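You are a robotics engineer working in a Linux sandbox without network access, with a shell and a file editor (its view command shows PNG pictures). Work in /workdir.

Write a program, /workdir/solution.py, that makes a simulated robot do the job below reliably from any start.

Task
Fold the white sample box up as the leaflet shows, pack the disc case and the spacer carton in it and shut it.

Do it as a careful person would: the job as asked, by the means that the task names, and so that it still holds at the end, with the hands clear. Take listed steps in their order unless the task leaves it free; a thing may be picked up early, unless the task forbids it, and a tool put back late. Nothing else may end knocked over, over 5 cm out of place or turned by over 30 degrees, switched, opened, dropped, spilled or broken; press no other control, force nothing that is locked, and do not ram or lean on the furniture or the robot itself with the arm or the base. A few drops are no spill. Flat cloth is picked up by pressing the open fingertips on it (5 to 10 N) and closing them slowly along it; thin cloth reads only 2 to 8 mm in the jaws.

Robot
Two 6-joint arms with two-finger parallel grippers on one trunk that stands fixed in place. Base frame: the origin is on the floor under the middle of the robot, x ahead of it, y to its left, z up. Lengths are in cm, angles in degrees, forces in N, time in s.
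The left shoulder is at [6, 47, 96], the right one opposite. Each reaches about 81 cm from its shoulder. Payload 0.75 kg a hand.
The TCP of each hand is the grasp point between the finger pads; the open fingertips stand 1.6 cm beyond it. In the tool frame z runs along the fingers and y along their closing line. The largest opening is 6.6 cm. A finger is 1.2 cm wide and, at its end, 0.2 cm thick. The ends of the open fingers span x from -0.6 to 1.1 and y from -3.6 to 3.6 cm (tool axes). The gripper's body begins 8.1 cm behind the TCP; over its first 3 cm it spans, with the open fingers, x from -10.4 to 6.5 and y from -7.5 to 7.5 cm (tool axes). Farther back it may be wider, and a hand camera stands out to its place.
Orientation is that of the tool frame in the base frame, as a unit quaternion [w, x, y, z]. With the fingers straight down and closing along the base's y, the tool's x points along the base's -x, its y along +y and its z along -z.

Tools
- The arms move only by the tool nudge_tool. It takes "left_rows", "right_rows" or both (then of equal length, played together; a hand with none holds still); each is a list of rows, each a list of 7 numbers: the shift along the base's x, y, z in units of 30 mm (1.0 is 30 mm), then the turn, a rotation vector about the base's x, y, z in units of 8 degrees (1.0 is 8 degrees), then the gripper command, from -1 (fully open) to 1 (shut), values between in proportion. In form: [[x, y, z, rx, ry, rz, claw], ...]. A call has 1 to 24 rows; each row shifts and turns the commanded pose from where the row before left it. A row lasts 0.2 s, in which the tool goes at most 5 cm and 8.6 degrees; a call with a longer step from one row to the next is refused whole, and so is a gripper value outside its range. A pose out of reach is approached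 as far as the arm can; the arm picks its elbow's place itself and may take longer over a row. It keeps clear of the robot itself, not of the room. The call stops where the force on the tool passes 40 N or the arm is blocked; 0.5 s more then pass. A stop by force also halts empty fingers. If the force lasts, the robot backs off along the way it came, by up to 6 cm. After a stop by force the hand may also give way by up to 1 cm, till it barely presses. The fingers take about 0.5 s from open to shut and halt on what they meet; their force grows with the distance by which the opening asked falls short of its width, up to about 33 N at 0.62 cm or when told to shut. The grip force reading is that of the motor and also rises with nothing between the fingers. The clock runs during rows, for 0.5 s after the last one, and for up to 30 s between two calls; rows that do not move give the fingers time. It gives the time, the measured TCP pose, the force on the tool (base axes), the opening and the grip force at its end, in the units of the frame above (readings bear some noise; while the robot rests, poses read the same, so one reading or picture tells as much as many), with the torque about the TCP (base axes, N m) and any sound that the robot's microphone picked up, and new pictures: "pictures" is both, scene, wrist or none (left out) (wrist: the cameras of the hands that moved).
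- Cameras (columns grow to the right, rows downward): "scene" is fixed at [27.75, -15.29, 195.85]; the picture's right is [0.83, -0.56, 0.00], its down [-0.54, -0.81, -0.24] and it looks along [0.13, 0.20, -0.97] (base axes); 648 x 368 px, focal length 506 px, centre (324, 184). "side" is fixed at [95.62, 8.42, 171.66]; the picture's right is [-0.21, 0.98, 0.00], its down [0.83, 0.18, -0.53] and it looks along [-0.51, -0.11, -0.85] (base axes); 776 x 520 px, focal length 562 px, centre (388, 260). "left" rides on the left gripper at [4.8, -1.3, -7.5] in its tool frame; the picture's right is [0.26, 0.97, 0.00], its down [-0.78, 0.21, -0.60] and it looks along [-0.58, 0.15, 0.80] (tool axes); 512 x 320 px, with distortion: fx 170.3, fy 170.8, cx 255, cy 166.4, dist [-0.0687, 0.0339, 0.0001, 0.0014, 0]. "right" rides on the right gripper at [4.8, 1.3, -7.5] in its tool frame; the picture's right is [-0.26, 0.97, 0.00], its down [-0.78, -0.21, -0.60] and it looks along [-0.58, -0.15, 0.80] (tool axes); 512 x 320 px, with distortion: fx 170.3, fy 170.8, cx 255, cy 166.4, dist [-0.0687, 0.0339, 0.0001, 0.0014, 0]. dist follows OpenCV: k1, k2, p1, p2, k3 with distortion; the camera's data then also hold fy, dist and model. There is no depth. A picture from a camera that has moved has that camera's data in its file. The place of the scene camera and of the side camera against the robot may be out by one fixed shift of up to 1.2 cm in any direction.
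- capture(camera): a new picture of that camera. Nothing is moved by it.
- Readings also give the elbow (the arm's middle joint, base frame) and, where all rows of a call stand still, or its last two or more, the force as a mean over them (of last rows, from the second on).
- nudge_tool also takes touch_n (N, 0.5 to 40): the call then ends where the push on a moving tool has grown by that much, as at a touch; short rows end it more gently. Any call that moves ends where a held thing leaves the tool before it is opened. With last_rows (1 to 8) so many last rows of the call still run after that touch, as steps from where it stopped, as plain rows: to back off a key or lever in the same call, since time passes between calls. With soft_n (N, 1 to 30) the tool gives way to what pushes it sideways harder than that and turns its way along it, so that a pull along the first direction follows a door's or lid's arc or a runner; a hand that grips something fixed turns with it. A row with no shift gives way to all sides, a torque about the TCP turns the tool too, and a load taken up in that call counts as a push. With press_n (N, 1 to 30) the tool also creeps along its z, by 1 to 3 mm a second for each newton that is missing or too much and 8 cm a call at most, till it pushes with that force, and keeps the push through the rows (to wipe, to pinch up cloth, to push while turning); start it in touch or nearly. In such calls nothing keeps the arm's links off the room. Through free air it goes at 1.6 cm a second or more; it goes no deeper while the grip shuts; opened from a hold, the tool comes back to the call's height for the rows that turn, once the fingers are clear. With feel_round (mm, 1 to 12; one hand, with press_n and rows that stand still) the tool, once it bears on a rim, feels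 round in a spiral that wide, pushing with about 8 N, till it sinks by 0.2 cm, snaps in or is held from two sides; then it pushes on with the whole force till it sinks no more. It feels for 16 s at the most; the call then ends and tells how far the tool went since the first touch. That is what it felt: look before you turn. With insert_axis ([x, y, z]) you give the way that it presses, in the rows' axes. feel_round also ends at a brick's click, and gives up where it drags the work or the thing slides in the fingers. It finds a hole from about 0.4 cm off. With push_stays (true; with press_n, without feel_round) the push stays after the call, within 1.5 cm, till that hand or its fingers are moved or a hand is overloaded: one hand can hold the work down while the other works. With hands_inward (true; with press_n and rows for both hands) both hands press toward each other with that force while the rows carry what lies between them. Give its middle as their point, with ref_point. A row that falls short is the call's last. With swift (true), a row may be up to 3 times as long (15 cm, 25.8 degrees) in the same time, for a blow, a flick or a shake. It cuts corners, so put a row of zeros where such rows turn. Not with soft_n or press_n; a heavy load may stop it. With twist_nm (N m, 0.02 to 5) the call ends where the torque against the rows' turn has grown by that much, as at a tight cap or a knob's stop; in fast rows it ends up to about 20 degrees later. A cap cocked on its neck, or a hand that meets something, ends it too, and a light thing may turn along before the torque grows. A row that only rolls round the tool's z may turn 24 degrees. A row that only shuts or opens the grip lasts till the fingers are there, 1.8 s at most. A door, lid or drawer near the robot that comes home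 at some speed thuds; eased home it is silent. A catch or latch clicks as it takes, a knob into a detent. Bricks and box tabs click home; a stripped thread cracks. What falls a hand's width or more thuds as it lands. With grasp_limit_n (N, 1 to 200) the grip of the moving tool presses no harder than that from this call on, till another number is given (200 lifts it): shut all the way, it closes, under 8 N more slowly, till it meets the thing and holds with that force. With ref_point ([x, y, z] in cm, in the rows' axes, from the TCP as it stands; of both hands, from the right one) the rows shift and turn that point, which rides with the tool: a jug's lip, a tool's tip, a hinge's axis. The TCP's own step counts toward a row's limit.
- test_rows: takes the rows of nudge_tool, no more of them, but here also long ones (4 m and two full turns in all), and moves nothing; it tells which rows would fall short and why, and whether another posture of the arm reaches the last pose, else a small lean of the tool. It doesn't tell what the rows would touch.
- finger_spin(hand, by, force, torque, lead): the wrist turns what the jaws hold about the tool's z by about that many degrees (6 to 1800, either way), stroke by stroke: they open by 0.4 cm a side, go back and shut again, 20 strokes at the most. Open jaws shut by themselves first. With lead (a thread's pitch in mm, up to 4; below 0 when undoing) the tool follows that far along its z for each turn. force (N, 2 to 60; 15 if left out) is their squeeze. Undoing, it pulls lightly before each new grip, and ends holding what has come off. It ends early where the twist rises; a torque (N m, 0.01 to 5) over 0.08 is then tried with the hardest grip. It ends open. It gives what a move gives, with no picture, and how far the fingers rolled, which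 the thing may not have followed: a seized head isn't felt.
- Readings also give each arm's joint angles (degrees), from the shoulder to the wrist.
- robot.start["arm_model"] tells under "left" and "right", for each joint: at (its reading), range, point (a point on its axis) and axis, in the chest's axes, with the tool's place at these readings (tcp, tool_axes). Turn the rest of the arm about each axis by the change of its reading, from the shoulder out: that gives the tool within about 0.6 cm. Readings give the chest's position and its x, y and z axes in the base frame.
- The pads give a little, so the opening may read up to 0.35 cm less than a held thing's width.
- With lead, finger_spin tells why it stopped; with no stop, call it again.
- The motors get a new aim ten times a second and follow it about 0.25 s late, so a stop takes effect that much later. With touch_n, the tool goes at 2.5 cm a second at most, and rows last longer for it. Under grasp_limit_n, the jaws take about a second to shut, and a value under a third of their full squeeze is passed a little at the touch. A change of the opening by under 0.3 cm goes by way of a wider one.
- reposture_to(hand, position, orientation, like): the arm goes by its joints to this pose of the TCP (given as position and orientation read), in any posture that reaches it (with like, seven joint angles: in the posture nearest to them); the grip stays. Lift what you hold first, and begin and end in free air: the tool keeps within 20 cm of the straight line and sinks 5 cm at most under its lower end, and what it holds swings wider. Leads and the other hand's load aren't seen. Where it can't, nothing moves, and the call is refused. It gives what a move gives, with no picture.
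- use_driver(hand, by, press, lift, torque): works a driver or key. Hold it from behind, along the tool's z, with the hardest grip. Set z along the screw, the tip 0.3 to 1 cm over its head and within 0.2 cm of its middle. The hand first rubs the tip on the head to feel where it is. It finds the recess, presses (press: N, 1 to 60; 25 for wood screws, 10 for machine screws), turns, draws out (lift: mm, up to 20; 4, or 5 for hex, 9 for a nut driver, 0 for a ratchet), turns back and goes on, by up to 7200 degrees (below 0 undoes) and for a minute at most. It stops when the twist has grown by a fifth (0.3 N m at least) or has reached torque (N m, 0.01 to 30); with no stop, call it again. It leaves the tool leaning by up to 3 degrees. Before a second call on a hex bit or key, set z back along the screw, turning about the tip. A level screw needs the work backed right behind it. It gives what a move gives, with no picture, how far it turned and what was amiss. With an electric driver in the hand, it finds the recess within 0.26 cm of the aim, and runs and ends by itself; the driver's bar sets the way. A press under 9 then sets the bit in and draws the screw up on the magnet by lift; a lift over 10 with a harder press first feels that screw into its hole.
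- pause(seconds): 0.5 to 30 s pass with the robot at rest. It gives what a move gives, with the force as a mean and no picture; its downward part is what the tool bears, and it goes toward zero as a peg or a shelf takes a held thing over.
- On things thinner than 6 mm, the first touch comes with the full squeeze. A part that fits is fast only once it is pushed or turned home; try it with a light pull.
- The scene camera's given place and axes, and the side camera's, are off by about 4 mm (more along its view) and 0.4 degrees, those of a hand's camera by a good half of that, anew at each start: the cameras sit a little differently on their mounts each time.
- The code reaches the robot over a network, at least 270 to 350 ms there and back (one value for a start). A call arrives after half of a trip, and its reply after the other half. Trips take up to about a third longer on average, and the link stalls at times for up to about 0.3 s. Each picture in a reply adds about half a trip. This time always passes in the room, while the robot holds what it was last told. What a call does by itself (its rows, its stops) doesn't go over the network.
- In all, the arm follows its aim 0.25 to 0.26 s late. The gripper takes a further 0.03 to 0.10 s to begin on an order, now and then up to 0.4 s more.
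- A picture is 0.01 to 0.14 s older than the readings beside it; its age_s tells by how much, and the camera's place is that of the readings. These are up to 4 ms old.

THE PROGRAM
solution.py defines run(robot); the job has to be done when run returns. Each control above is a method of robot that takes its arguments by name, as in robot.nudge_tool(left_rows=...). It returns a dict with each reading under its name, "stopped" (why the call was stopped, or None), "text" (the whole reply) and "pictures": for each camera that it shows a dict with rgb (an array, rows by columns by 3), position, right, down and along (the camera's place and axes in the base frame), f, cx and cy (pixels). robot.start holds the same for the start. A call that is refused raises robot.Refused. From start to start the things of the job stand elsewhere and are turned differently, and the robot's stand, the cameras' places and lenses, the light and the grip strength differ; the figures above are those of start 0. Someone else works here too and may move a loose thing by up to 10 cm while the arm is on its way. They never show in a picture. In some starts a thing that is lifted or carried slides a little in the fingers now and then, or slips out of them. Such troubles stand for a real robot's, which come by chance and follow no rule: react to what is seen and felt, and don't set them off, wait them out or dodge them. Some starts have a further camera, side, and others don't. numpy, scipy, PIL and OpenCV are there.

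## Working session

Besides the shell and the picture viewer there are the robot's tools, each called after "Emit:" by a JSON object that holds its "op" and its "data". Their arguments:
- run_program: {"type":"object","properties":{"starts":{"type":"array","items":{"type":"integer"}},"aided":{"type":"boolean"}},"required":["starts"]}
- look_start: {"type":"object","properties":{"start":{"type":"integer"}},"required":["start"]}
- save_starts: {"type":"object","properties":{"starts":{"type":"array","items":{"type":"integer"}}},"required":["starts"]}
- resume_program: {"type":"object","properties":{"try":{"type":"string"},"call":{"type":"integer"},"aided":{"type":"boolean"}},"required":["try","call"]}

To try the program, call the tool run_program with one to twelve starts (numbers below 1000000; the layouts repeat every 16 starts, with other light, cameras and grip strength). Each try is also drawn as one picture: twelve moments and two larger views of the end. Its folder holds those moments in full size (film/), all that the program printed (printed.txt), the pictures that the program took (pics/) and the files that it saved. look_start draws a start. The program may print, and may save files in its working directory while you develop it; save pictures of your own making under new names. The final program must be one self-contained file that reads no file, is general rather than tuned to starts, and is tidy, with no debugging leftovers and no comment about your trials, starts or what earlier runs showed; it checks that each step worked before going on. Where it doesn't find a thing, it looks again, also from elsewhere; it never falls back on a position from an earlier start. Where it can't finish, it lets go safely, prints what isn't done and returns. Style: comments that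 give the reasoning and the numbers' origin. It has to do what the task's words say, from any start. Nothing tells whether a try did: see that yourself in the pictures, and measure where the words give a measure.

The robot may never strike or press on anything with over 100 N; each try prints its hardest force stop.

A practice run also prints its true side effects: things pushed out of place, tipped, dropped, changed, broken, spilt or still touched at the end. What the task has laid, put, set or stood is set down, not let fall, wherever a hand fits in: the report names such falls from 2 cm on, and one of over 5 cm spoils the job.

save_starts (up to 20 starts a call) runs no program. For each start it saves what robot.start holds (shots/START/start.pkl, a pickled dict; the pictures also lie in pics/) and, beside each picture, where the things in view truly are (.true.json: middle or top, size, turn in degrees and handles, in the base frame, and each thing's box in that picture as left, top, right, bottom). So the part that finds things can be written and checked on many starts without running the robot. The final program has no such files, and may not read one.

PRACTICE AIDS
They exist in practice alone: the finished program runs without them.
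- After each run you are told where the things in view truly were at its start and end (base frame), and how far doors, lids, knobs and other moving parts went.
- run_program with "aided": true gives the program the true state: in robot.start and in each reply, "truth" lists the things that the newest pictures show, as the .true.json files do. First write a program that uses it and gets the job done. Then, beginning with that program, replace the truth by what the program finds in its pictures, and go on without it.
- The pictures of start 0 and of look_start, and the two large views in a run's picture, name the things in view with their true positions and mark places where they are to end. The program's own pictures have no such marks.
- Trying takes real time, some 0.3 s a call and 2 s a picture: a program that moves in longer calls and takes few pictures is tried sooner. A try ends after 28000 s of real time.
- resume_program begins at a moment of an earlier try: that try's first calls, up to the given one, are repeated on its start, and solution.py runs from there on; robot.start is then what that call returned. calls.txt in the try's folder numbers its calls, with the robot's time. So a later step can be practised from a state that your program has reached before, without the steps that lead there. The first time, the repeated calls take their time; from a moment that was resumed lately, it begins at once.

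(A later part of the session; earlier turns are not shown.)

```bash
cd /workdir; cat src/g_ways.py; cat src/c_box.py | sed -n 1,129p
```

```text
# ---------------------------------------------------------------- the hands' poses at the box

SIDES = ("left side", "right side")
EARS = tuple(f"{side} {end} ear" for end in ("back", "front") for side in ("left", "right"))
LID_FLAPS = ("tuck", "left wing", "right wing")
HOVER = 7.0
LID_UP = 82     # how far the back wall and the lid are raised before packing
LID_LOW = 26    # the angle to which the lid's weight then draws them back
HELD = 85       # a side is held at this angle while its ear is folded: past 92 the ear scrapes the blank
# For each kind of flap: its depth, where along its hinge it has that depth, and how far inside
# the hinge the planted fingertip stands (for the inner wall: on the narrow top of the wall).
EDGES = {"side": (5.11, np.arange(-7, 7.1, 1.75), 1.05), "inner": (4.94, (0,), 0.4),
         "wing": (4.32, np.arange(20.5, 28.6, 2), 1.2), "tuck": (4.31, np.arange(-6, 6.1, 2), 1.2)}


def edge_of(flap):
    return EDGES[flap.split()[-1]]


def straddle(flap, settings, inset, tilt, gap, lift=0.0):
    """The pose with one fingertip planted inset inside a flap's hinge, and the other one a gap
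    away toward the flap, raised by the angle tilt."""
    along, lean, flip = settings
    _, hinge, out, _ = PANELS[flap]
    axis = cross(out, EZ)
    planted = hinge * (1 - np.abs(axis)) + along * np.abs(axis) - inset * out + (CARD / 2 + lift) * EZ
    R = rot(axis, tilt) @ rot(out, lean) @ frame(-EZ, flip * out)
    corner = 0.48 * R[:, 0] * -np.sign(R[2, 0]) if lean else 0      # a leaning tip stands on its corner
    return planted + flip * R[:, 1] * gap / 2 - corner, R, gap


def straddle_role(flap, angles):
    _, spots, inset = edge_of(flap)
    stations = (inset, 0, OPEN, HOVER), (inset, 0, OPEN), (inset, 20, 6), (inset, 40, 5), (5.5, 0, OPEN), (5.5, 42, 4), (4, 42, 3)
    return Role([(0.1 * abs(along - np.mean(spots)) + 0.025 * lean ** 2, s, [straddle(flap, s, *at) for at in stations])
                 for along in spots for lean in (0, -8, 8, -15, 15) for flip in (1, -1) for s in [(along, lean, flip)]], angles)


def pinch_pose(settings, angles, lift=0.0):
    """The fingers on both faces of an upright flap, 2.2 cm down from its edge."""
    flap, along, lean, flip = settings
    (depth, _, _), (_, hinge, out, _), (M, t) = edge_of(flap), PANELS[flap], fold(angles)[flap]
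    axis = np.abs(cross(out, EZ))
    p = M @ (hinge * (1 - axis) + along * axis + (depth - 2.2) * out) + t
    return p + lift * EZ, M @ rot(EZ, lean) @ frame(-out, flip * EZ)


def pinch_role(flaps, angles, presses=False):
    """Pinches near the box's middle come first; they keep 3 cm off the ends of a flap's edge."""
    ways = []
    for flap in flaps:
        middle = np.mean(edge_of(flap)[1])
        for along in middle + (vec(-2.5, 0, 2.5) if "wing" in flap else vec(-5, -2.5, 0, 2.5, 5)):
            for s in [(flap, along, lean, flip) for lean in (0, -15, 15, -30, 30, -42, 42) for flip in (1, -1)]:
                poses = [(*pinch_pose(s, angles, lift), 3) for lift in (5, 0)]
                ways.append((abs(s[2]) / 20 + np.linalg.norm(poses[1][0]) / 8, s, poses))
    return Role(ways, angles, presses=presses)


def hold_role(spots, gap, angles):
    """Both fingertips pressed on the blank at one of the spots (x, y, cost)."""
    ways = []
    for x, y, cost in spots:
        for yaw in range(0, 360, 30):
            for lean in (0, -18, 18, -33, 33):
                R = rot(EZ, yaw) @ rot(EY, lean) @ DOWN
                p = vec(x, y, CARD + 0.48 * abs(R[2, 0]))
                fingers = hand_balls(p, R, gap)[:len(FINGERS)]
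                if (cdist(fingers, standing(angles)).min(1, initial=9) > FINGERS[:, 3] + 0.5).all():
                    ways.append((cost + abs(lean) / 30, (p, R, gap), [(p + HOVER * EZ, R, gap), (p, R, gap)]))
    return Role(ways, angles, presses=True)


def against(point, normal, R, top):
    """The pose in which the shut fingers, tips near point, just touch a panel through that point
    from the side that its normal points to. The panel ends at the height top."""
    corners = np.array([(x, y, 0) for x in (-0.48, 0.48) for y in (-0.24, 0.24)]) @ R.T
    flanks = np.array([(x, y, -1) for x in (-0.35, 0.22) for y in (-0.39, 0.39)]) @ R.T
    rims = corners + flanks * ((top - point[2] - corners[:, 2]) / flanks[:, 2]).clip(0)[:, None]
    return point - normal * (np.vstack([corners, rims]) @ normal).min(), R, 0.0


def ear_pose(ear, R, side, angle, lift=0.0):
    """The shut fingers on the outer face of an ear that is folded by angle."""
    M, t = fold({PANELS[ear][0]: side, ear: angle})[ear]
    _, hinge, out, _ = PANELS[ear]
    point, top = (M @ vec(np.sign(hinge[0]) * x, hinge[1] + 3.7 * out[1], 0) + t for x in (12.5, 14.07))
    p, R, gap = against(point, -M[:, 2], R, top[2])
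    return p + lift * EZ, R, gap


def ear_role(ear, angles):
    ways = []
    for lean, toward in [(0, 0)] + [(lean, toward) for lean in (15, 28, 38) for toward in range(0, 360, 45)]:
        for yaw in range(0, 360, 60):
            R = rot(rot(EZ, toward) @ EX, lean) @ rot(EZ, yaw) @ DOWN
            stations = (-60, 4), (-60, 0), (0, 0), (45, 0), (90, 0), (150, 0), (70, 4)
            ways.append((lean / 12, R, [ear_pose(ear, R, HELD, *at) for at in stations]))
    return Role(ways, angles)


def front_pose(settings, u, z, tilt, gap):
    """The outer fingertip u in front of the front wall's hinge at the height z, with the hand
    leaning outward by tilt, so that the inner fingertip is the higher one."""
    along, lean, flip = settings
    R = rot(EX, tilt) @ rot(EY, lean) @ frame(-EZ, flip * EY)
    return vec(along, -9.15 - u, z + 0.48 * abs(R[2, 0])) + flip * R[:, 1] * gap / 2, R, gap


def spoke(radius, angle, side=0.0):
    """A point (u, z) on the front wall's outer face, or side farther out, when it stands at angle."""
    c, s = np.cos(np.radians(angle)), np.sin(np.radians(angle))
    return radius * vec(c, s) + (CARD / 2 + side) * vec(s, -c) + vec(0, CARD / 2)


def front_pinch(settings, angle, lift=0.0):
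    """The shut fingers on the standing inner wall, which is a handle on the front wall."""
    tilt = np.radians(0.75 * angle)
    u, z = spoke(5.78, angle, -CARD / 2) + 2.7 * vec(-np.sin(tilt), np.cos(tilt))
    return front_pose(settings, u, z + lift, -np.degrees(tilt), 0)


def front_lift(settings, angle):
    """The outer finger as a ramp under the front wall. Its face stands at 63 degrees, so up to
    that angle it carries the wall's end, and from there on the fingertip does."""
    u, z = spoke(4.2, angle) if angle > 63 else spoke(5.9, angle) - np.interp(angle, (10, 45), (0.6, 1.7)) * vec(0.45, 0.89)
    return front_pose(settings, u, max(z, 0.35), 32, OPEN)


def front_roll(settings, angle):
    """The outer fingertip on the front wall, and the inner one on the inner wall when that has
    been rolled over by angle (180: home). The two hinges act like one between them. The front
    wall is kept short of upright at first, lest it get between sides that still lean outward."""
    front, lever = np.interp(angle, (130, 165), (84, 90)), np.interp(angle, (110, 150), (3.4, 4.0))
    c, s = np.cos(np.radians(angle)), np.sin(np.radians(angle))
    inner = spoke(5.55, front, -np.interp(angle, (140, 180), (0.35, 0.84))) + lever * vec(-s, c) + CARD / 2 * vec(c, s)
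    tilt = np.interp(angle, (75, 85, 110, 130), (32, 27, 14, 0))
    u, z = spoke(inner[1] + (inner[0] - 0.5) * np.tan(np.radians(tilt)), front)
    gap = (u - inner[0]) / np.cos(np.radians(tilt))
    return front_pose(settings, u, inner[1] - gap * np.sin(np.radians(tilt)), tilt, gap)


def front_settings():
    """Only in the middle can the inner finger pass between the ears."""
    return [(abs(lean) / 8, (0, lean, flip)) for lean in (0, -10, 10, -20, 20) for flip in (1, -1)]


def raise_role(angles):
    return Role([(cost, s, [front_pinch(s, 0, 5), front_pinch(s, 0), front_pinch(s, 20), front_pinch(s, 42)])
                 for cost, s in front_settings()], angles)


def front_role(angles):
    return Role([(cost, s, [front_pose(s, 7, HOVER, 32, OPEN), front_pose(s, 7, 0.4, 32, OPEN), front_lift(s, 45), front_lift(s, 90),
                            front_roll(s, 120), front_roll(s, 180), front_pose(s, 1, HOVER, 0, 3)]) for cost, s in front_settings()], angles)


def latch_role(angles):
    """The shut fingers on the top of the rolled wall, with their flat ends across it."""
    ways = []
    for x in (-7, -5.5, 5.5, 7):
        for lean in (0, 15, 28, 40):
            for across in (0, -15, 15, -28):
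                for flip in (1, -1):
                    R = rot(EX, across) @ rot(EY, lean * np.sign(x)) @ frame(-EZ, flip * EX)
                    p = vec(x, -8.7, 5.39 + 0.24 * abs(R[2, 1]) + 0.3 * abs(R[2, 0]))
                    ways.append((lean / 25 + abs(across) / 15, (p, R), [(p + 4 * EZ, R, 0), (p, R, 0)]))
    return Role(ways, angles, np.s_[-2:-1, :], presses=True)


def lid_angles(total):
    """Lifted by its far end, the lid bends mostly at the foot of the back wall."""
    return {"back": 0.85 * total, "lid": 0.15 * total}


def lid_pinch(settings, total, lift=0.0):
    """The fingers on a wing of the lid when that has risen by total. The hand follows only part
    of the turn; the wing swivels between the pads."""
    wing, first, last, flip = settings
    M, t = fold({**lid_angles(total), wing: 90})[wing]
    R = rot(EX, first + (last - first) * total / LID_UP) @ frame(-EZ, flip * EX)
    return M @ vec(10.9 * PANELS[wing][2][0], 24.5, CARD / 2) + t + lift * M[:, 0] * PANELS[wing][2][0], R


def lift_role(angles):
    return Role([(abs(first) / 30 + abs(last - 25) / 20, s, [(*lid_pinch(s, *at), 3) for at in ((0, 5), (0, 0), (40, 0), (45, 4), (LID_UP, 0))])
                 for wing in LID_FLAPS[1:] for first in (0, -15, 15) for last in (15, 25, 35) for flip in (1, -1)
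                 for s in [(wing, first, last, flip)]], angles)


def lid_push(settings, total, back=0.0):
    """The shut fingers behind the lid when that has turned by total, or so far back from there.

    While the lid overhangs, their flank pushes its end. Then their tips slide down to 6 cm from
    its hinge, which brings the back wall upright before the wings enter, and out again."""
    x, R = settings
    M, t = fold({"back": min(total, 90), "lid": max(total - 90, 0)})["lid"]
    if total < 88:
        end = M @ vec(x, 31.6, 0) + t
        p = against(end - 3 * EZ, EY, R, end[2])[0] + back * EY
    else:
        along = np.interp(total, (90, 104, 114, 128, 143), (14, 9, 6.2, 6.2, 9.5))
        p = M @ vec(x, 14.27 + along, -back - np.abs(M[:, 2] @ R) @ (0.48, 0.24, 0)) + t
    return p, R, 0.0


def shut_role(angles):
    ways = []
    for x in (0, -4):
        for lean in (22, 32):
            for side in (0, -15):
                for yaw in (0, 90, 180, 270):
                    s = x, rot(EX, -lean) @ rot(EY, side) @ rot(EZ, -yaw) @ DOWN
                    ways.append((abs(x) / 8 + abs(side) / 15, s, [lid_push(s, *at) for at in ((LID_LOW, 2), (60, 0), (90, 0), (130, 0), (150, 0), (175, 0))]))
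    return Role(ways, angles)


def steady_role(angles):
    """The shut fingers on top of the front wall, with the gripper outside the lid's sweep."""
    ways = []
    for x in (0, -4, 4):
        for lean in (15, 25, 35):
            for side in (0, -15):
                for yaw in (90, 270):
                    R = rot(EX, lean) @ rot(EY, side) @ rot(EZ, yaw) @ DOWN
                    p = vec(x, -8.9, 5.39 + np.abs(R[2, :2]) @ (0.48, 0.24)) + 0.3 * np.sign(R[1, 0]) * R[:, 0] * [1, 1, 0]
                    if (np.hypot(*(hand_balls(p, R, 0)[IS_BODY, 1:] - (9.15, 5.27)).T) > RADII[IS_BODY] + 18.3).all():
                        ways.append((abs(x) / 8 + abs(side) / 15 + lean / 40, (p, R, 0.0), [(p + HOVER * EZ, R, 0), (p, R, 0)]))
    return Role(ways, angles, presses=True)


def grasp_pose(settings, lift=0.0):
    """The fingers across a block that lies along x, so far off its middle toward the hand. The hand
    leans about the closing line and rolls only a little, since both pads have to reach down the
    block's sides."""
    (lean, off, roll), spin = settings
    R = rot(EZ, spin) @ rot(EX, roll) @ DOWN @ rot(EY, lean)
    return rot(EZ, spin) @ vec(off * np.sign(lean), 0, 0.75 + np.abs(R[2, :2]) @ (0.48, 1.2) + lift), R


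def grasp_role(grips, angles, spot=np.zeros(3), lift=4.0, hands=HANDS):
    return Role([(abs(grip[0]) / 15 + grip[1] / 2 + abs(grip[2]) / 6, s,
                  [(spot + p, R, OPEN) for p, R in (grasp_pose(s, lift), grasp_pose(s))])
                 for grip in grips for spin in (0, 180) for s in [(grip, spin)]], angles, hands=hands)


def rake_role(size, out):
    """The shut fingers pressed behind the face of a block that looks toward out, and drawn back by
    4.5 cm. If they reach only its top, the block follows about half of that."""
    ways = []
    for lean, toward in [(0, 0)] + [(lean, toward) for lean in (25, 38, 46) for toward in range(0, 360, 15)]:
        for yaw in (90, 270):
            R = rot(EZ, toward) @ rot(EX, lean) @ rot(EZ, yaw) @ DOWN
            edge = (out / 2 + EZ) * size
            for cost, p in ((0, against(edge - 0.5 * EZ, out, R, size[2])[0]), (5, edge - 0.9 * out + 0.48 * abs(R[2, 0]) * EZ)):
                ways.append((cost + lean / 20, (p, R, out), [(p + shift, R, 0.0) for shift in (3 * EZ, 0, -4.5 * out)]))
    return Role(ways, {})


def make_roles():
    """For each step, in the leaflet's order, what it asks of one hand or of two."""
    angles, roles = dict.fromkeys(SIDES, 90), {}
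    for side in SIDES:
        roles[side] = [straddle_role(side, {**angles, side: 0})]
    for ear in EARS:
        roles[ear] = [ear_role(ear, angles), pinch_role([PANELS[ear][0]], angles, True)]
        angles[ear] = 85
    roles["inner"] = [straddle_role("inner", angles)]
    on_floor = hold_role([(x, y, abs(y - 3.5)) for x in (-2, 0, 2) for y in (2.5, 4, 5.5)], 2.0, angles)
    roles["raise"] = [raise_role(angles), on_floor]
    roles["front"] = [front_role(angles), on_floor, latch_role(angles)]
    angles.update(front=90, top=90, inner=90)
    for flap in LID_FLAPS:
        roles[flap] = [straddle_role(flap, angles)]
        angles[flap] = 95
    roles["back"] = [lift_role(angles), hold_role([(x, y, abs(y + 2) / 3) for x in (-3, 0, 3) for y in (-4, -2, 0)], 2.0, angles)]
    roles["lid"] = [shut_role(angles), steady_role(angles)]
    return roles

# ---------------------------------------------------------------- the box

CARD = 0.3      # thickness of the board; every hinge lies in its middle
TABLE = 74.0


def make_panels():
    """The blank lying flat: name -> (parent, point on the hinge, outward direction, outline).

    The box frame has its origin on the table under the floor's middle, y toward the lid and x
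    toward the right side. The sizes were measured in close pictures of the blank.
    """
    def both(half):
        return half + [(-x, y) for x, y in half[::-1]]

    panels = {
        "floor": (None, (0, 0), (0, 0), both([(9.15, -9.15), (9.15, 9.15)])),
        "front": ("floor", (0, -9.15), (0, -1), both([(9.25, -14.24), (9.25, -9.15)])),
        "top": ("front", (0, -14.24), (0, -1), both([(8.89, -14.93), (8.89, -14.24)])),
        "inner": ("top", (0, -14.93), (0, -1), both([(3.2, -19.87), (3.2, -20.16), (6.85, -20.16), (6.85, -19.87),
                                                     (8.61, -19.87), (8.89, -14.93)])),
        "back": ("floor", (0, 9.15), (0, 1), both([(9.2, 9.15), (9.2, 14.27)])),
        "lid": ("back", (0, 14.27), (0, 1), both([(8.68, 14.27), (8.68, 31.52)])),
        "tuck": ("lid", (0, 31.52), (0, 1), both([(8.24, 31.52), (7.05, 35.83)])),
    }
    for name, s in (("right", 1), ("left", -1)):
        def mirrored(outline, t=1):
            return [(s * x, t * y) for x, y in outline][::s * t]

        panels[name + " side"] = ("floor", (s * 9.15, 0), (s, 0),
                                  mirrored([(9.15, -8.8), (14.26, -8.8), (14.26, 8.8), (9.15, 8.8)]))
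        for end, t, tip in (("front", -1, 14.83), ("back", 1, 14.67)):
            panels[f"{name} {end} ear"] = (name + " side", (s * 11.7, t * 8.8), (0, t), mirrored(
                [(9.5, 8.8), (14.07, 8.8), (14.07, tip - 2), (13.07, tip), (9.5, tip)], t))
        panels[name + " wing"] = ("lid", (s * 8.68, 23), (s, 0), mirrored(
            [(8.68, 14.8), (9.94, 15.22), (11.12, 16.33), (12.07, 17.75), (13.0, 19.59), (13.0, 29.21), (8.68, 30.93)]))
    return {name: (parent, vec(*hinge, CARD / 2), vec(*out, 0), np.array(outline, float))
            for name, (parent, hinge, out, outline) in panels.items()}


PANELS = make_panels()
NAMES = list(PANELS)
HINGES = NAMES[1:]


def fold(angles):
    """For each panel, the rotation and shift from flat coordinates to the box frame."""
    placed = {"floor": (np.eye(3), np.zeros(3))}
    for name in HINGES:
        parent, hinge, out, _ = PANELS[name]
        R0, t0 = placed[parent]
        R = R0 @ rot(cross(out, EZ), angles.get(name, 0))
        placed[name] = R, R0 @ hinge + t0 - R @ hinge
    return placed


def chain(name):
    """The hinges between a panel and the floor."""
    return [] if name == "floor" else [name] + chain(PANELS[name][0])


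def make_marks(spacing=0.45):
    """Points along what a picture shows of the box: cut edges, folds, and dark lines on the inner
    face. Each has its panel, its hinge (0: none), its sort, its place on the flat blank and its
    normal. A hinge shows as a line while it lies flat and as a fold when it is bent."""
    lines = []
    for name, (parent, _, _, outline) in PANELS.items():
        joints = [(n, *PANELS[n][1:3]) for n in HINGES if n == name or PANELS[n][0] == name]
        for a, b in zip(outline, np.roll(outline, -1, 0)):
            hinges = [n for n, at, way in joints if max(abs((e - at[:2]) @ way[:2]) for e in (a, b)) < 0.02]
            if not hinges:
                lines.append((name, "floor", CUT, a, b))
            else:
                sorts = [FOLD] + [LINE] * (hinges[0] == name and name not in ("top", "inner"))
                lines += [(name, hinges[0], sort, a + 0.05 * (b - a), b + 0.05 * (a - b)) for sort in sorts]
    lines += [("floor", "floor", LINE, vec(s * 3.4, -8.5), vec(s * 6.7, -8.5)) for s in (1, -1)]     # the slots
    rows = []
    for name, hinge, sort, a, b in lines:
        length = np.linalg.norm(b - a)
        n, normal = int(length / spacing / (2 if hinge in HINGES else 1)) * (length > 1.2), (b - a)[::-1] * [1, -1] / length
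        rows += [(NAMES.index(name), NAMES.index(hinge), sort, *(a + (b - a) * (k + 0.5) / n + 0.1 * (sort == FOLD) * normal),
                  CARD / 2, *normal, 0) for k in range(n)]
    rows = np.array(rows)
    return *rows[:, :3].astype(int).T, rows[:, 3:6], rows[:, 6:]


CUT, FOLD, LINE = range(3)
MARK_PANEL, MARK_HINGE, MARK_SORT, MARK_POINT, MARK_NORMAL = make_marks()


def marks(placed):
    """Where the marks are when the panels are so placed, and the axes of each mark's panel."""
    R, t = (np.array([placed[name][i] for name in NAMES])[MARK_PANEL] for i in (0, 1))
    return np.einsum("nij,nj->ni", R, MARK_POINT) + t, R


def standing(angles):
    """Points on the edges that stand clear of the table and all over the lid, in the box frame."""
    placed = fold(angles)
    R, t = placed["lid"]
    points = np.vstack([marks(placed)[0], np.mgrid[-7:8:2, 16:31:2, 0:1].reshape(3, -1).T @ R.T + t])
    return points[points[:, 2] > 1]


def inside(outline, xy):
    """Which of the points lie in the polygon."""
    a, b = outline, np.roll(outline, -1, 0)
    x, y = xy[:, :1], xy[:, 1:2]
    spans = (a[:, 1] > y) != (b[:, 1] > y)
    at = a[:, 0] + (y - a[:, 1]) * (b[:, 0] - a[:, 0]) / (b[:, 1] - a[:, 1] + 1e-12)
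    return (spans & (x < at)).sum(1) % 2 == 1


def first_hit(placed, eye, points):
    """For rays from eye through points: the nearest panel met (-1: none) and how far along."""
    hit, reach = np.full(len(points), -1), np.full(len(points), np.inf)
    for index, name in enumerate(NAMES):
        R, t = placed[name]
        e, d = (eye - t) @ R, (points - eye) @ R
        outline = PANELS[name][3]
        for face in (0, CARD):
            s = (face - e[2]) / (d[:, 2] + 1e-12)
            xy = e[:2] + s[:, None] * d[:, :2]
            near = np.flatnonzero((s > 0) & (s < reach) & (xy > outline.min(0)).all(1) & (xy < outline.max(0)).all(1))
            near = near[inside(outline, xy[near])]
            hit[near], reach[near] = index, s[near]
    return hit, reach
```

```bash
cd /workdir; cp -r src bak/src_0810; cat dev/common.py; cat dev/t21.py; cat dev/t22.sh; grep -n "\.fit\b" src/*.py dev/common.py dev/fake.py dev/dry.py; sed -n 1,40p src/b_arm.py
```

```text
def note(g,tag,h,v):
    a=g.arms[h]; B,c=g.tracker.box()
    if tag.startswith(('located','in hand','set','gripped')): print('   #%d'%g.robot.n,tag,'%.1f'%v,'gap %.2f'%a.gap,*[(it.name[:4],it.c-g.robot.T[it.name]['centre'],round((it.yaw()-g.robot.T[it.name]['yaw']+90)%180-90),g.robot.T[it.name]['tilt']) for it in g.items if it.name in g.robot.T and np.linalg.norm(it.c-a.pose()[0])<12]); return
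    if 'box' not in g.robot.T: print('   #%d %s %.1f'%(g.robot.n,tag,v),'gap %.2f'%a.gap); return
    print('   #%d %s %.1f'%(g.robot.n,tag,v),'gap %.2f g%.0f'%(a.gap,g.reply[h+'_grip_force']),'F',(a.force@B).round(0),'miss',(a.pose()[0]-a.target()[0])@B,fmt(g.robot.angles()),'box',*g.robot.T['box']['centre'][:2],g.robot.T['box']['tilt'])
Folder.note=note
USE_TRUTH=False
_measure=Folder.measure
def measure(g,hand,guesses,*a,**k):
    _measure(g,hand,guesses,*a,**k); A=g.tracker.angles(); T=g.robot.angles(); b=g.robot.T.get('box')
    print('#%d measured'%g.robot.n,*['%s guess %.0f seen %.1f+-%.1f true %.1f;'%(n,v[0],A[n],np.degrees(g.tracker.P[g.tracker.index(n),g.tracker.index(n)]**.5),T.get(n,-99)) for n,v in guesses.items()],'fit %.2f %d'%g.fit,b and 'box off %s %.1f'%(g.tracker.x[:2]-b['centre'][:2],np.degrees(g.tracker.x[3])-b['yaw']))
    if USE_TRUTH:
        for n in HINGES:
            if n in T and abs(T[n]-A[n])>3: g.tracker.expect(n,T[n],1.5)
    save(g,str(g.robot.n),True)
Folder.measure=measure
_choose=Folder.choose
def choose(g,*roles,**k):
    r=_choose(g,*roles,**k); print('#%d chose'%g.robot.n,*[(h,s if isinstance(s,tuple) and np.isscalar(s[1]) else (s[0],-s[1][:,2].round(2),s[1][:,1].round(2)) if isinstance(s,tuple) else (-s[:,2].round(2),s[:,1].round(2))) for h,s in r]); return r
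Folder.choose=choose
def report(g):
    T=g.robot.T
    if 'box' not in T: return
    print('box',g.tracker.x[:2]-T['box']['centre'][:2],'%.2f'%g.tracker.x[2],'%.1f'%wrap(np.degrees(g.tracker.x[3])-T['box']['yaw']),'leaflet %.1f'%g.leaflet_score,*([g.leaflet[0][:2]-T['leaflet']['centre'][:2],'%.0f'%wrap(g.leaflet[1]-T['leaflet']['yaw'])] if 'leaflet' in T else []),
      *[(it.c-T[it.name]['centre']) for it in g.items if it.name in T],list(g.solids)[2:],*[np.degrees(a.error) for a in g.arms.values()])
def setup(robot,cls):
    g=begin(robot,cls); g.quiet=0
    if not g.resumed: g.survey(); report(g); save(g,'cal')
    return g

import builtins
_lines=[]
def print(*a):
    _lines.append(' '.join(map(str,a)))
def flush(n=3):
    open('out.txt','w').write('\n'.join(_lines)+'\n'); builtins.print('\n'.join(l[:200] for l in _lines[-n:]))
_travel=Planner.travel
def travel(g,h,*a,**k):
    t=time.process_time(); _travel(g,h,*a,**k)
    if g.lack>0: print('   #%d travel lack %.1f'%(g.robot.n,g.lack),h,'%.1fs'%(time.process_time()-t))
Planner.travel=travel
exec(open('/workdir/dev/head.py').read())
import time
g=load_state(sys.argv[1],Job); T=g.tracker
v=load_view(sys.argv[2]); T.disturb(.5,1.5)
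x,P=T.x.copy(),T.P.copy(); best=-99; B,c=T.box(); T.aim(v); print("yellow",v.sample(tints(v)["yellow"],v.pixels(np.mgrid[-7:7:40j, -7:1:20j, 2:3].reshape(3, -1).T @ B.T + c)).mean())
for back,lid in (0, 0), (LID_LOW, 2), (40, 25), (52, 53), (72, 62), (88, 72), (90, 90):
    T.x,T.P=x.copy(),P.copy(); T.expect('back',back,3); T.expect('lid',lid,5); t=time.time(); s,n=T.update(v); sc=s and round(n*(1-.7/s)); print(back,lid,'%.2f'%s,n,sc,T.x[:3],np.degrees(T.x[3]).round(1),T.angles()['back'].round(),T.angles()['lid'].round(),'%.1fs'%(time.time()-t))
    if sc>best: best=sc; drawfit(g,v,'/tmp/a.png',3)
im=cv2.imread('/tmp/a.png'); uv=v.pixels(T.x[:3])*3; cv2.imwrite(sys.argv[3],im[max(0,int(uv[1])-220):int(uv[1])+180,max(0,int(uv[0])-260):int(uv[0])+200])
#!/bin/bash
cd /workdir; export OMP_NUM_THREADS=1 OPENBLAS_NUM_THREADS=1; python3 dev/t22.py $1 0 2 $2 & python3 dev/t22.py $1 1 2 $2; wait
python3 - $1 <<'P'
import pickle,sys,collections,numpy as np
R=sum((pickle.load(open('/tmp/t22_%s_%d.pkl'%(sys.argv[1],i),'rb')) for i in(0,1)),[]); E=collections.defaultdict(list)
for r in R:
    for a,e in r['err'].items(): E[a.split()[-1]].append((abs(e),r['run'][-3:],r['n'],e))
for k,v in E.items(): e=np.array([x[0] for x in v]); print(k,len(e),'med %.1f'%np.median(e),'>4:',(e>4).sum(),'>10:',(e>10).sum(),*['%s#%d:%.0f'%x[1:] for x in sorted(v)[::-1][:7] if x[0]>4])
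f=np.array([r['fit'] for r in R]); s=np.array([r['sf'] for r in R if r['sf']]); o=np.array([np.hypot(*r['off']) for r in R]); y=np.abs([r['yaw'] for r in R])
print(len(R),'hand share pct',np.percentile(f[:,0],(5,15,50)).round(2),'count',np.percentile(f[:,1],(5,15,50)),'zero',(f[:,0]==0).sum(),'| scene',np.percentile(s[:,0],(5,15,50)).round(2),np.percentile(s[:,1],(5,15,50)),'| off',np.percentile(o,(50,90,98)).round(2),'yaw',np.percentile(y,(50,90,98)).round(2))
P
src/e_rig.py:112:        self.fit = self.tracker.update(view)
src/h_find.py:241:        share = item.fit(view, spread)
src/h_find.py:243:            if not item.spot_in(view, places_round(before, 14, 1), 1) or item.fit(view, spread) < 0.6:
src/h_find.py:259:        share, (B, c) = self.fit[0], self.tracker.box()
src/h_find.py:262:            if self.fit[0] < 0.75 and not self.spot_box_nearby(scene) and not share:
src/j_pack.py:176:        share = item.fit(view, np.r_[0.6, 0.6, 0.4, np.radians((5, 5, 5))])
src/k_job.py:73:        if self.fit[0] < 0.75:
dev/common.py:11:    print('#%d measured'%g.robot.n,*['%s guess %.0f seen %.1f+-%.1f true %.1f;'%(n,v[0],A[n],np.degrees(g.tracker.P[g.tracker.index(n),g.tracker.index(n)]**.5),T.get(n,-99)) for n,v in guesses.items()],'fit %.2f %d'%g.fit,b and 'box off %s %.1f'%(g.tracker.x[:2]-b['centre'][:2],np.degrees(g.tracker.x[3])-b['yaw']))
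dev/fake.py:37:Item.fit=lambda s,v,sp:1.

# ---------------------------------------------------------------- the arms

JOINTS = [0, 1, 3, 4, 5, 6]     # the third of the seven readings belongs to no joint
TIP = vec(0.37, 0, 1.6)         # midway between the fingertips, from the TCP; x as the pictures show it
OPEN = 6.6
# Joint stiffness in N cm per radian, measured as motor torque over (aim - reading).
STIFFNESS = vec(8600, 26500, 22700, 2000, 10000, 1000)


# The gripper as balls: centre (tool axes, from the point between the fingertips) and radius.
BODY = np.array([(0, 4.9, -12, 2.8), (0, -4.9, -12, 2.8), (0, 0, -12.5, 3.2), (-8.3, 0, -12.9, 3.2),
                 (-4, 0, -14, 3), (4.4, 0, -9.8, 2.3), (0, 0, -17, 3.5), (0, 0, -22, 4)])
FINGERS = np.array([(0, s * 0.6 * r, z, r) for s in (1, -1) for z, r in ((-0.7, 0.6), (-3, 1.2), (-6.5, 1.9))])
RADII = np.r_[FINGERS[:, 3], BODY[:, 3], [3.8] * 6, 4.5]      # the last seven: forearm and elbow
IS_BODY = slice(len(FINGERS), len(FINGERS) + len(BODY))
DOWN = frame(-EZ, EY)


def hand_balls(p, R, gap):
    """Centres of the balls of fingers and gripper, for one pose or an array of them."""
    apart = np.r_[np.sign(FINGERS[:, 1]), np.zeros(len(BODY))][:, None] * EY / 2
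    local = np.vstack([FINGERS, BODY])[:, :3] + apart * np.asarray(gap)[..., None, None]
    return p[..., None, :] + local @ np.swapaxes(R, -1, -2)


def arm_balls(hand, elbow):
    wrist = hand[..., -1:, :]
    return np.concatenate([hand, wrist + (elbow[..., None, :] - wrist) * np.arange(1, 8)[:, None] / 7], -2)


class Arm:
    """Kinematics of one arm, and the aim that its motors were last given.

    A pose is that of the point midway between the fingertips. With all readings at zero the arm
    points straight up, and its joints turn about z, y, y, z, y, z.
    """

    def __init__(self, name, start):
        model = start["arm_model"][name]
```

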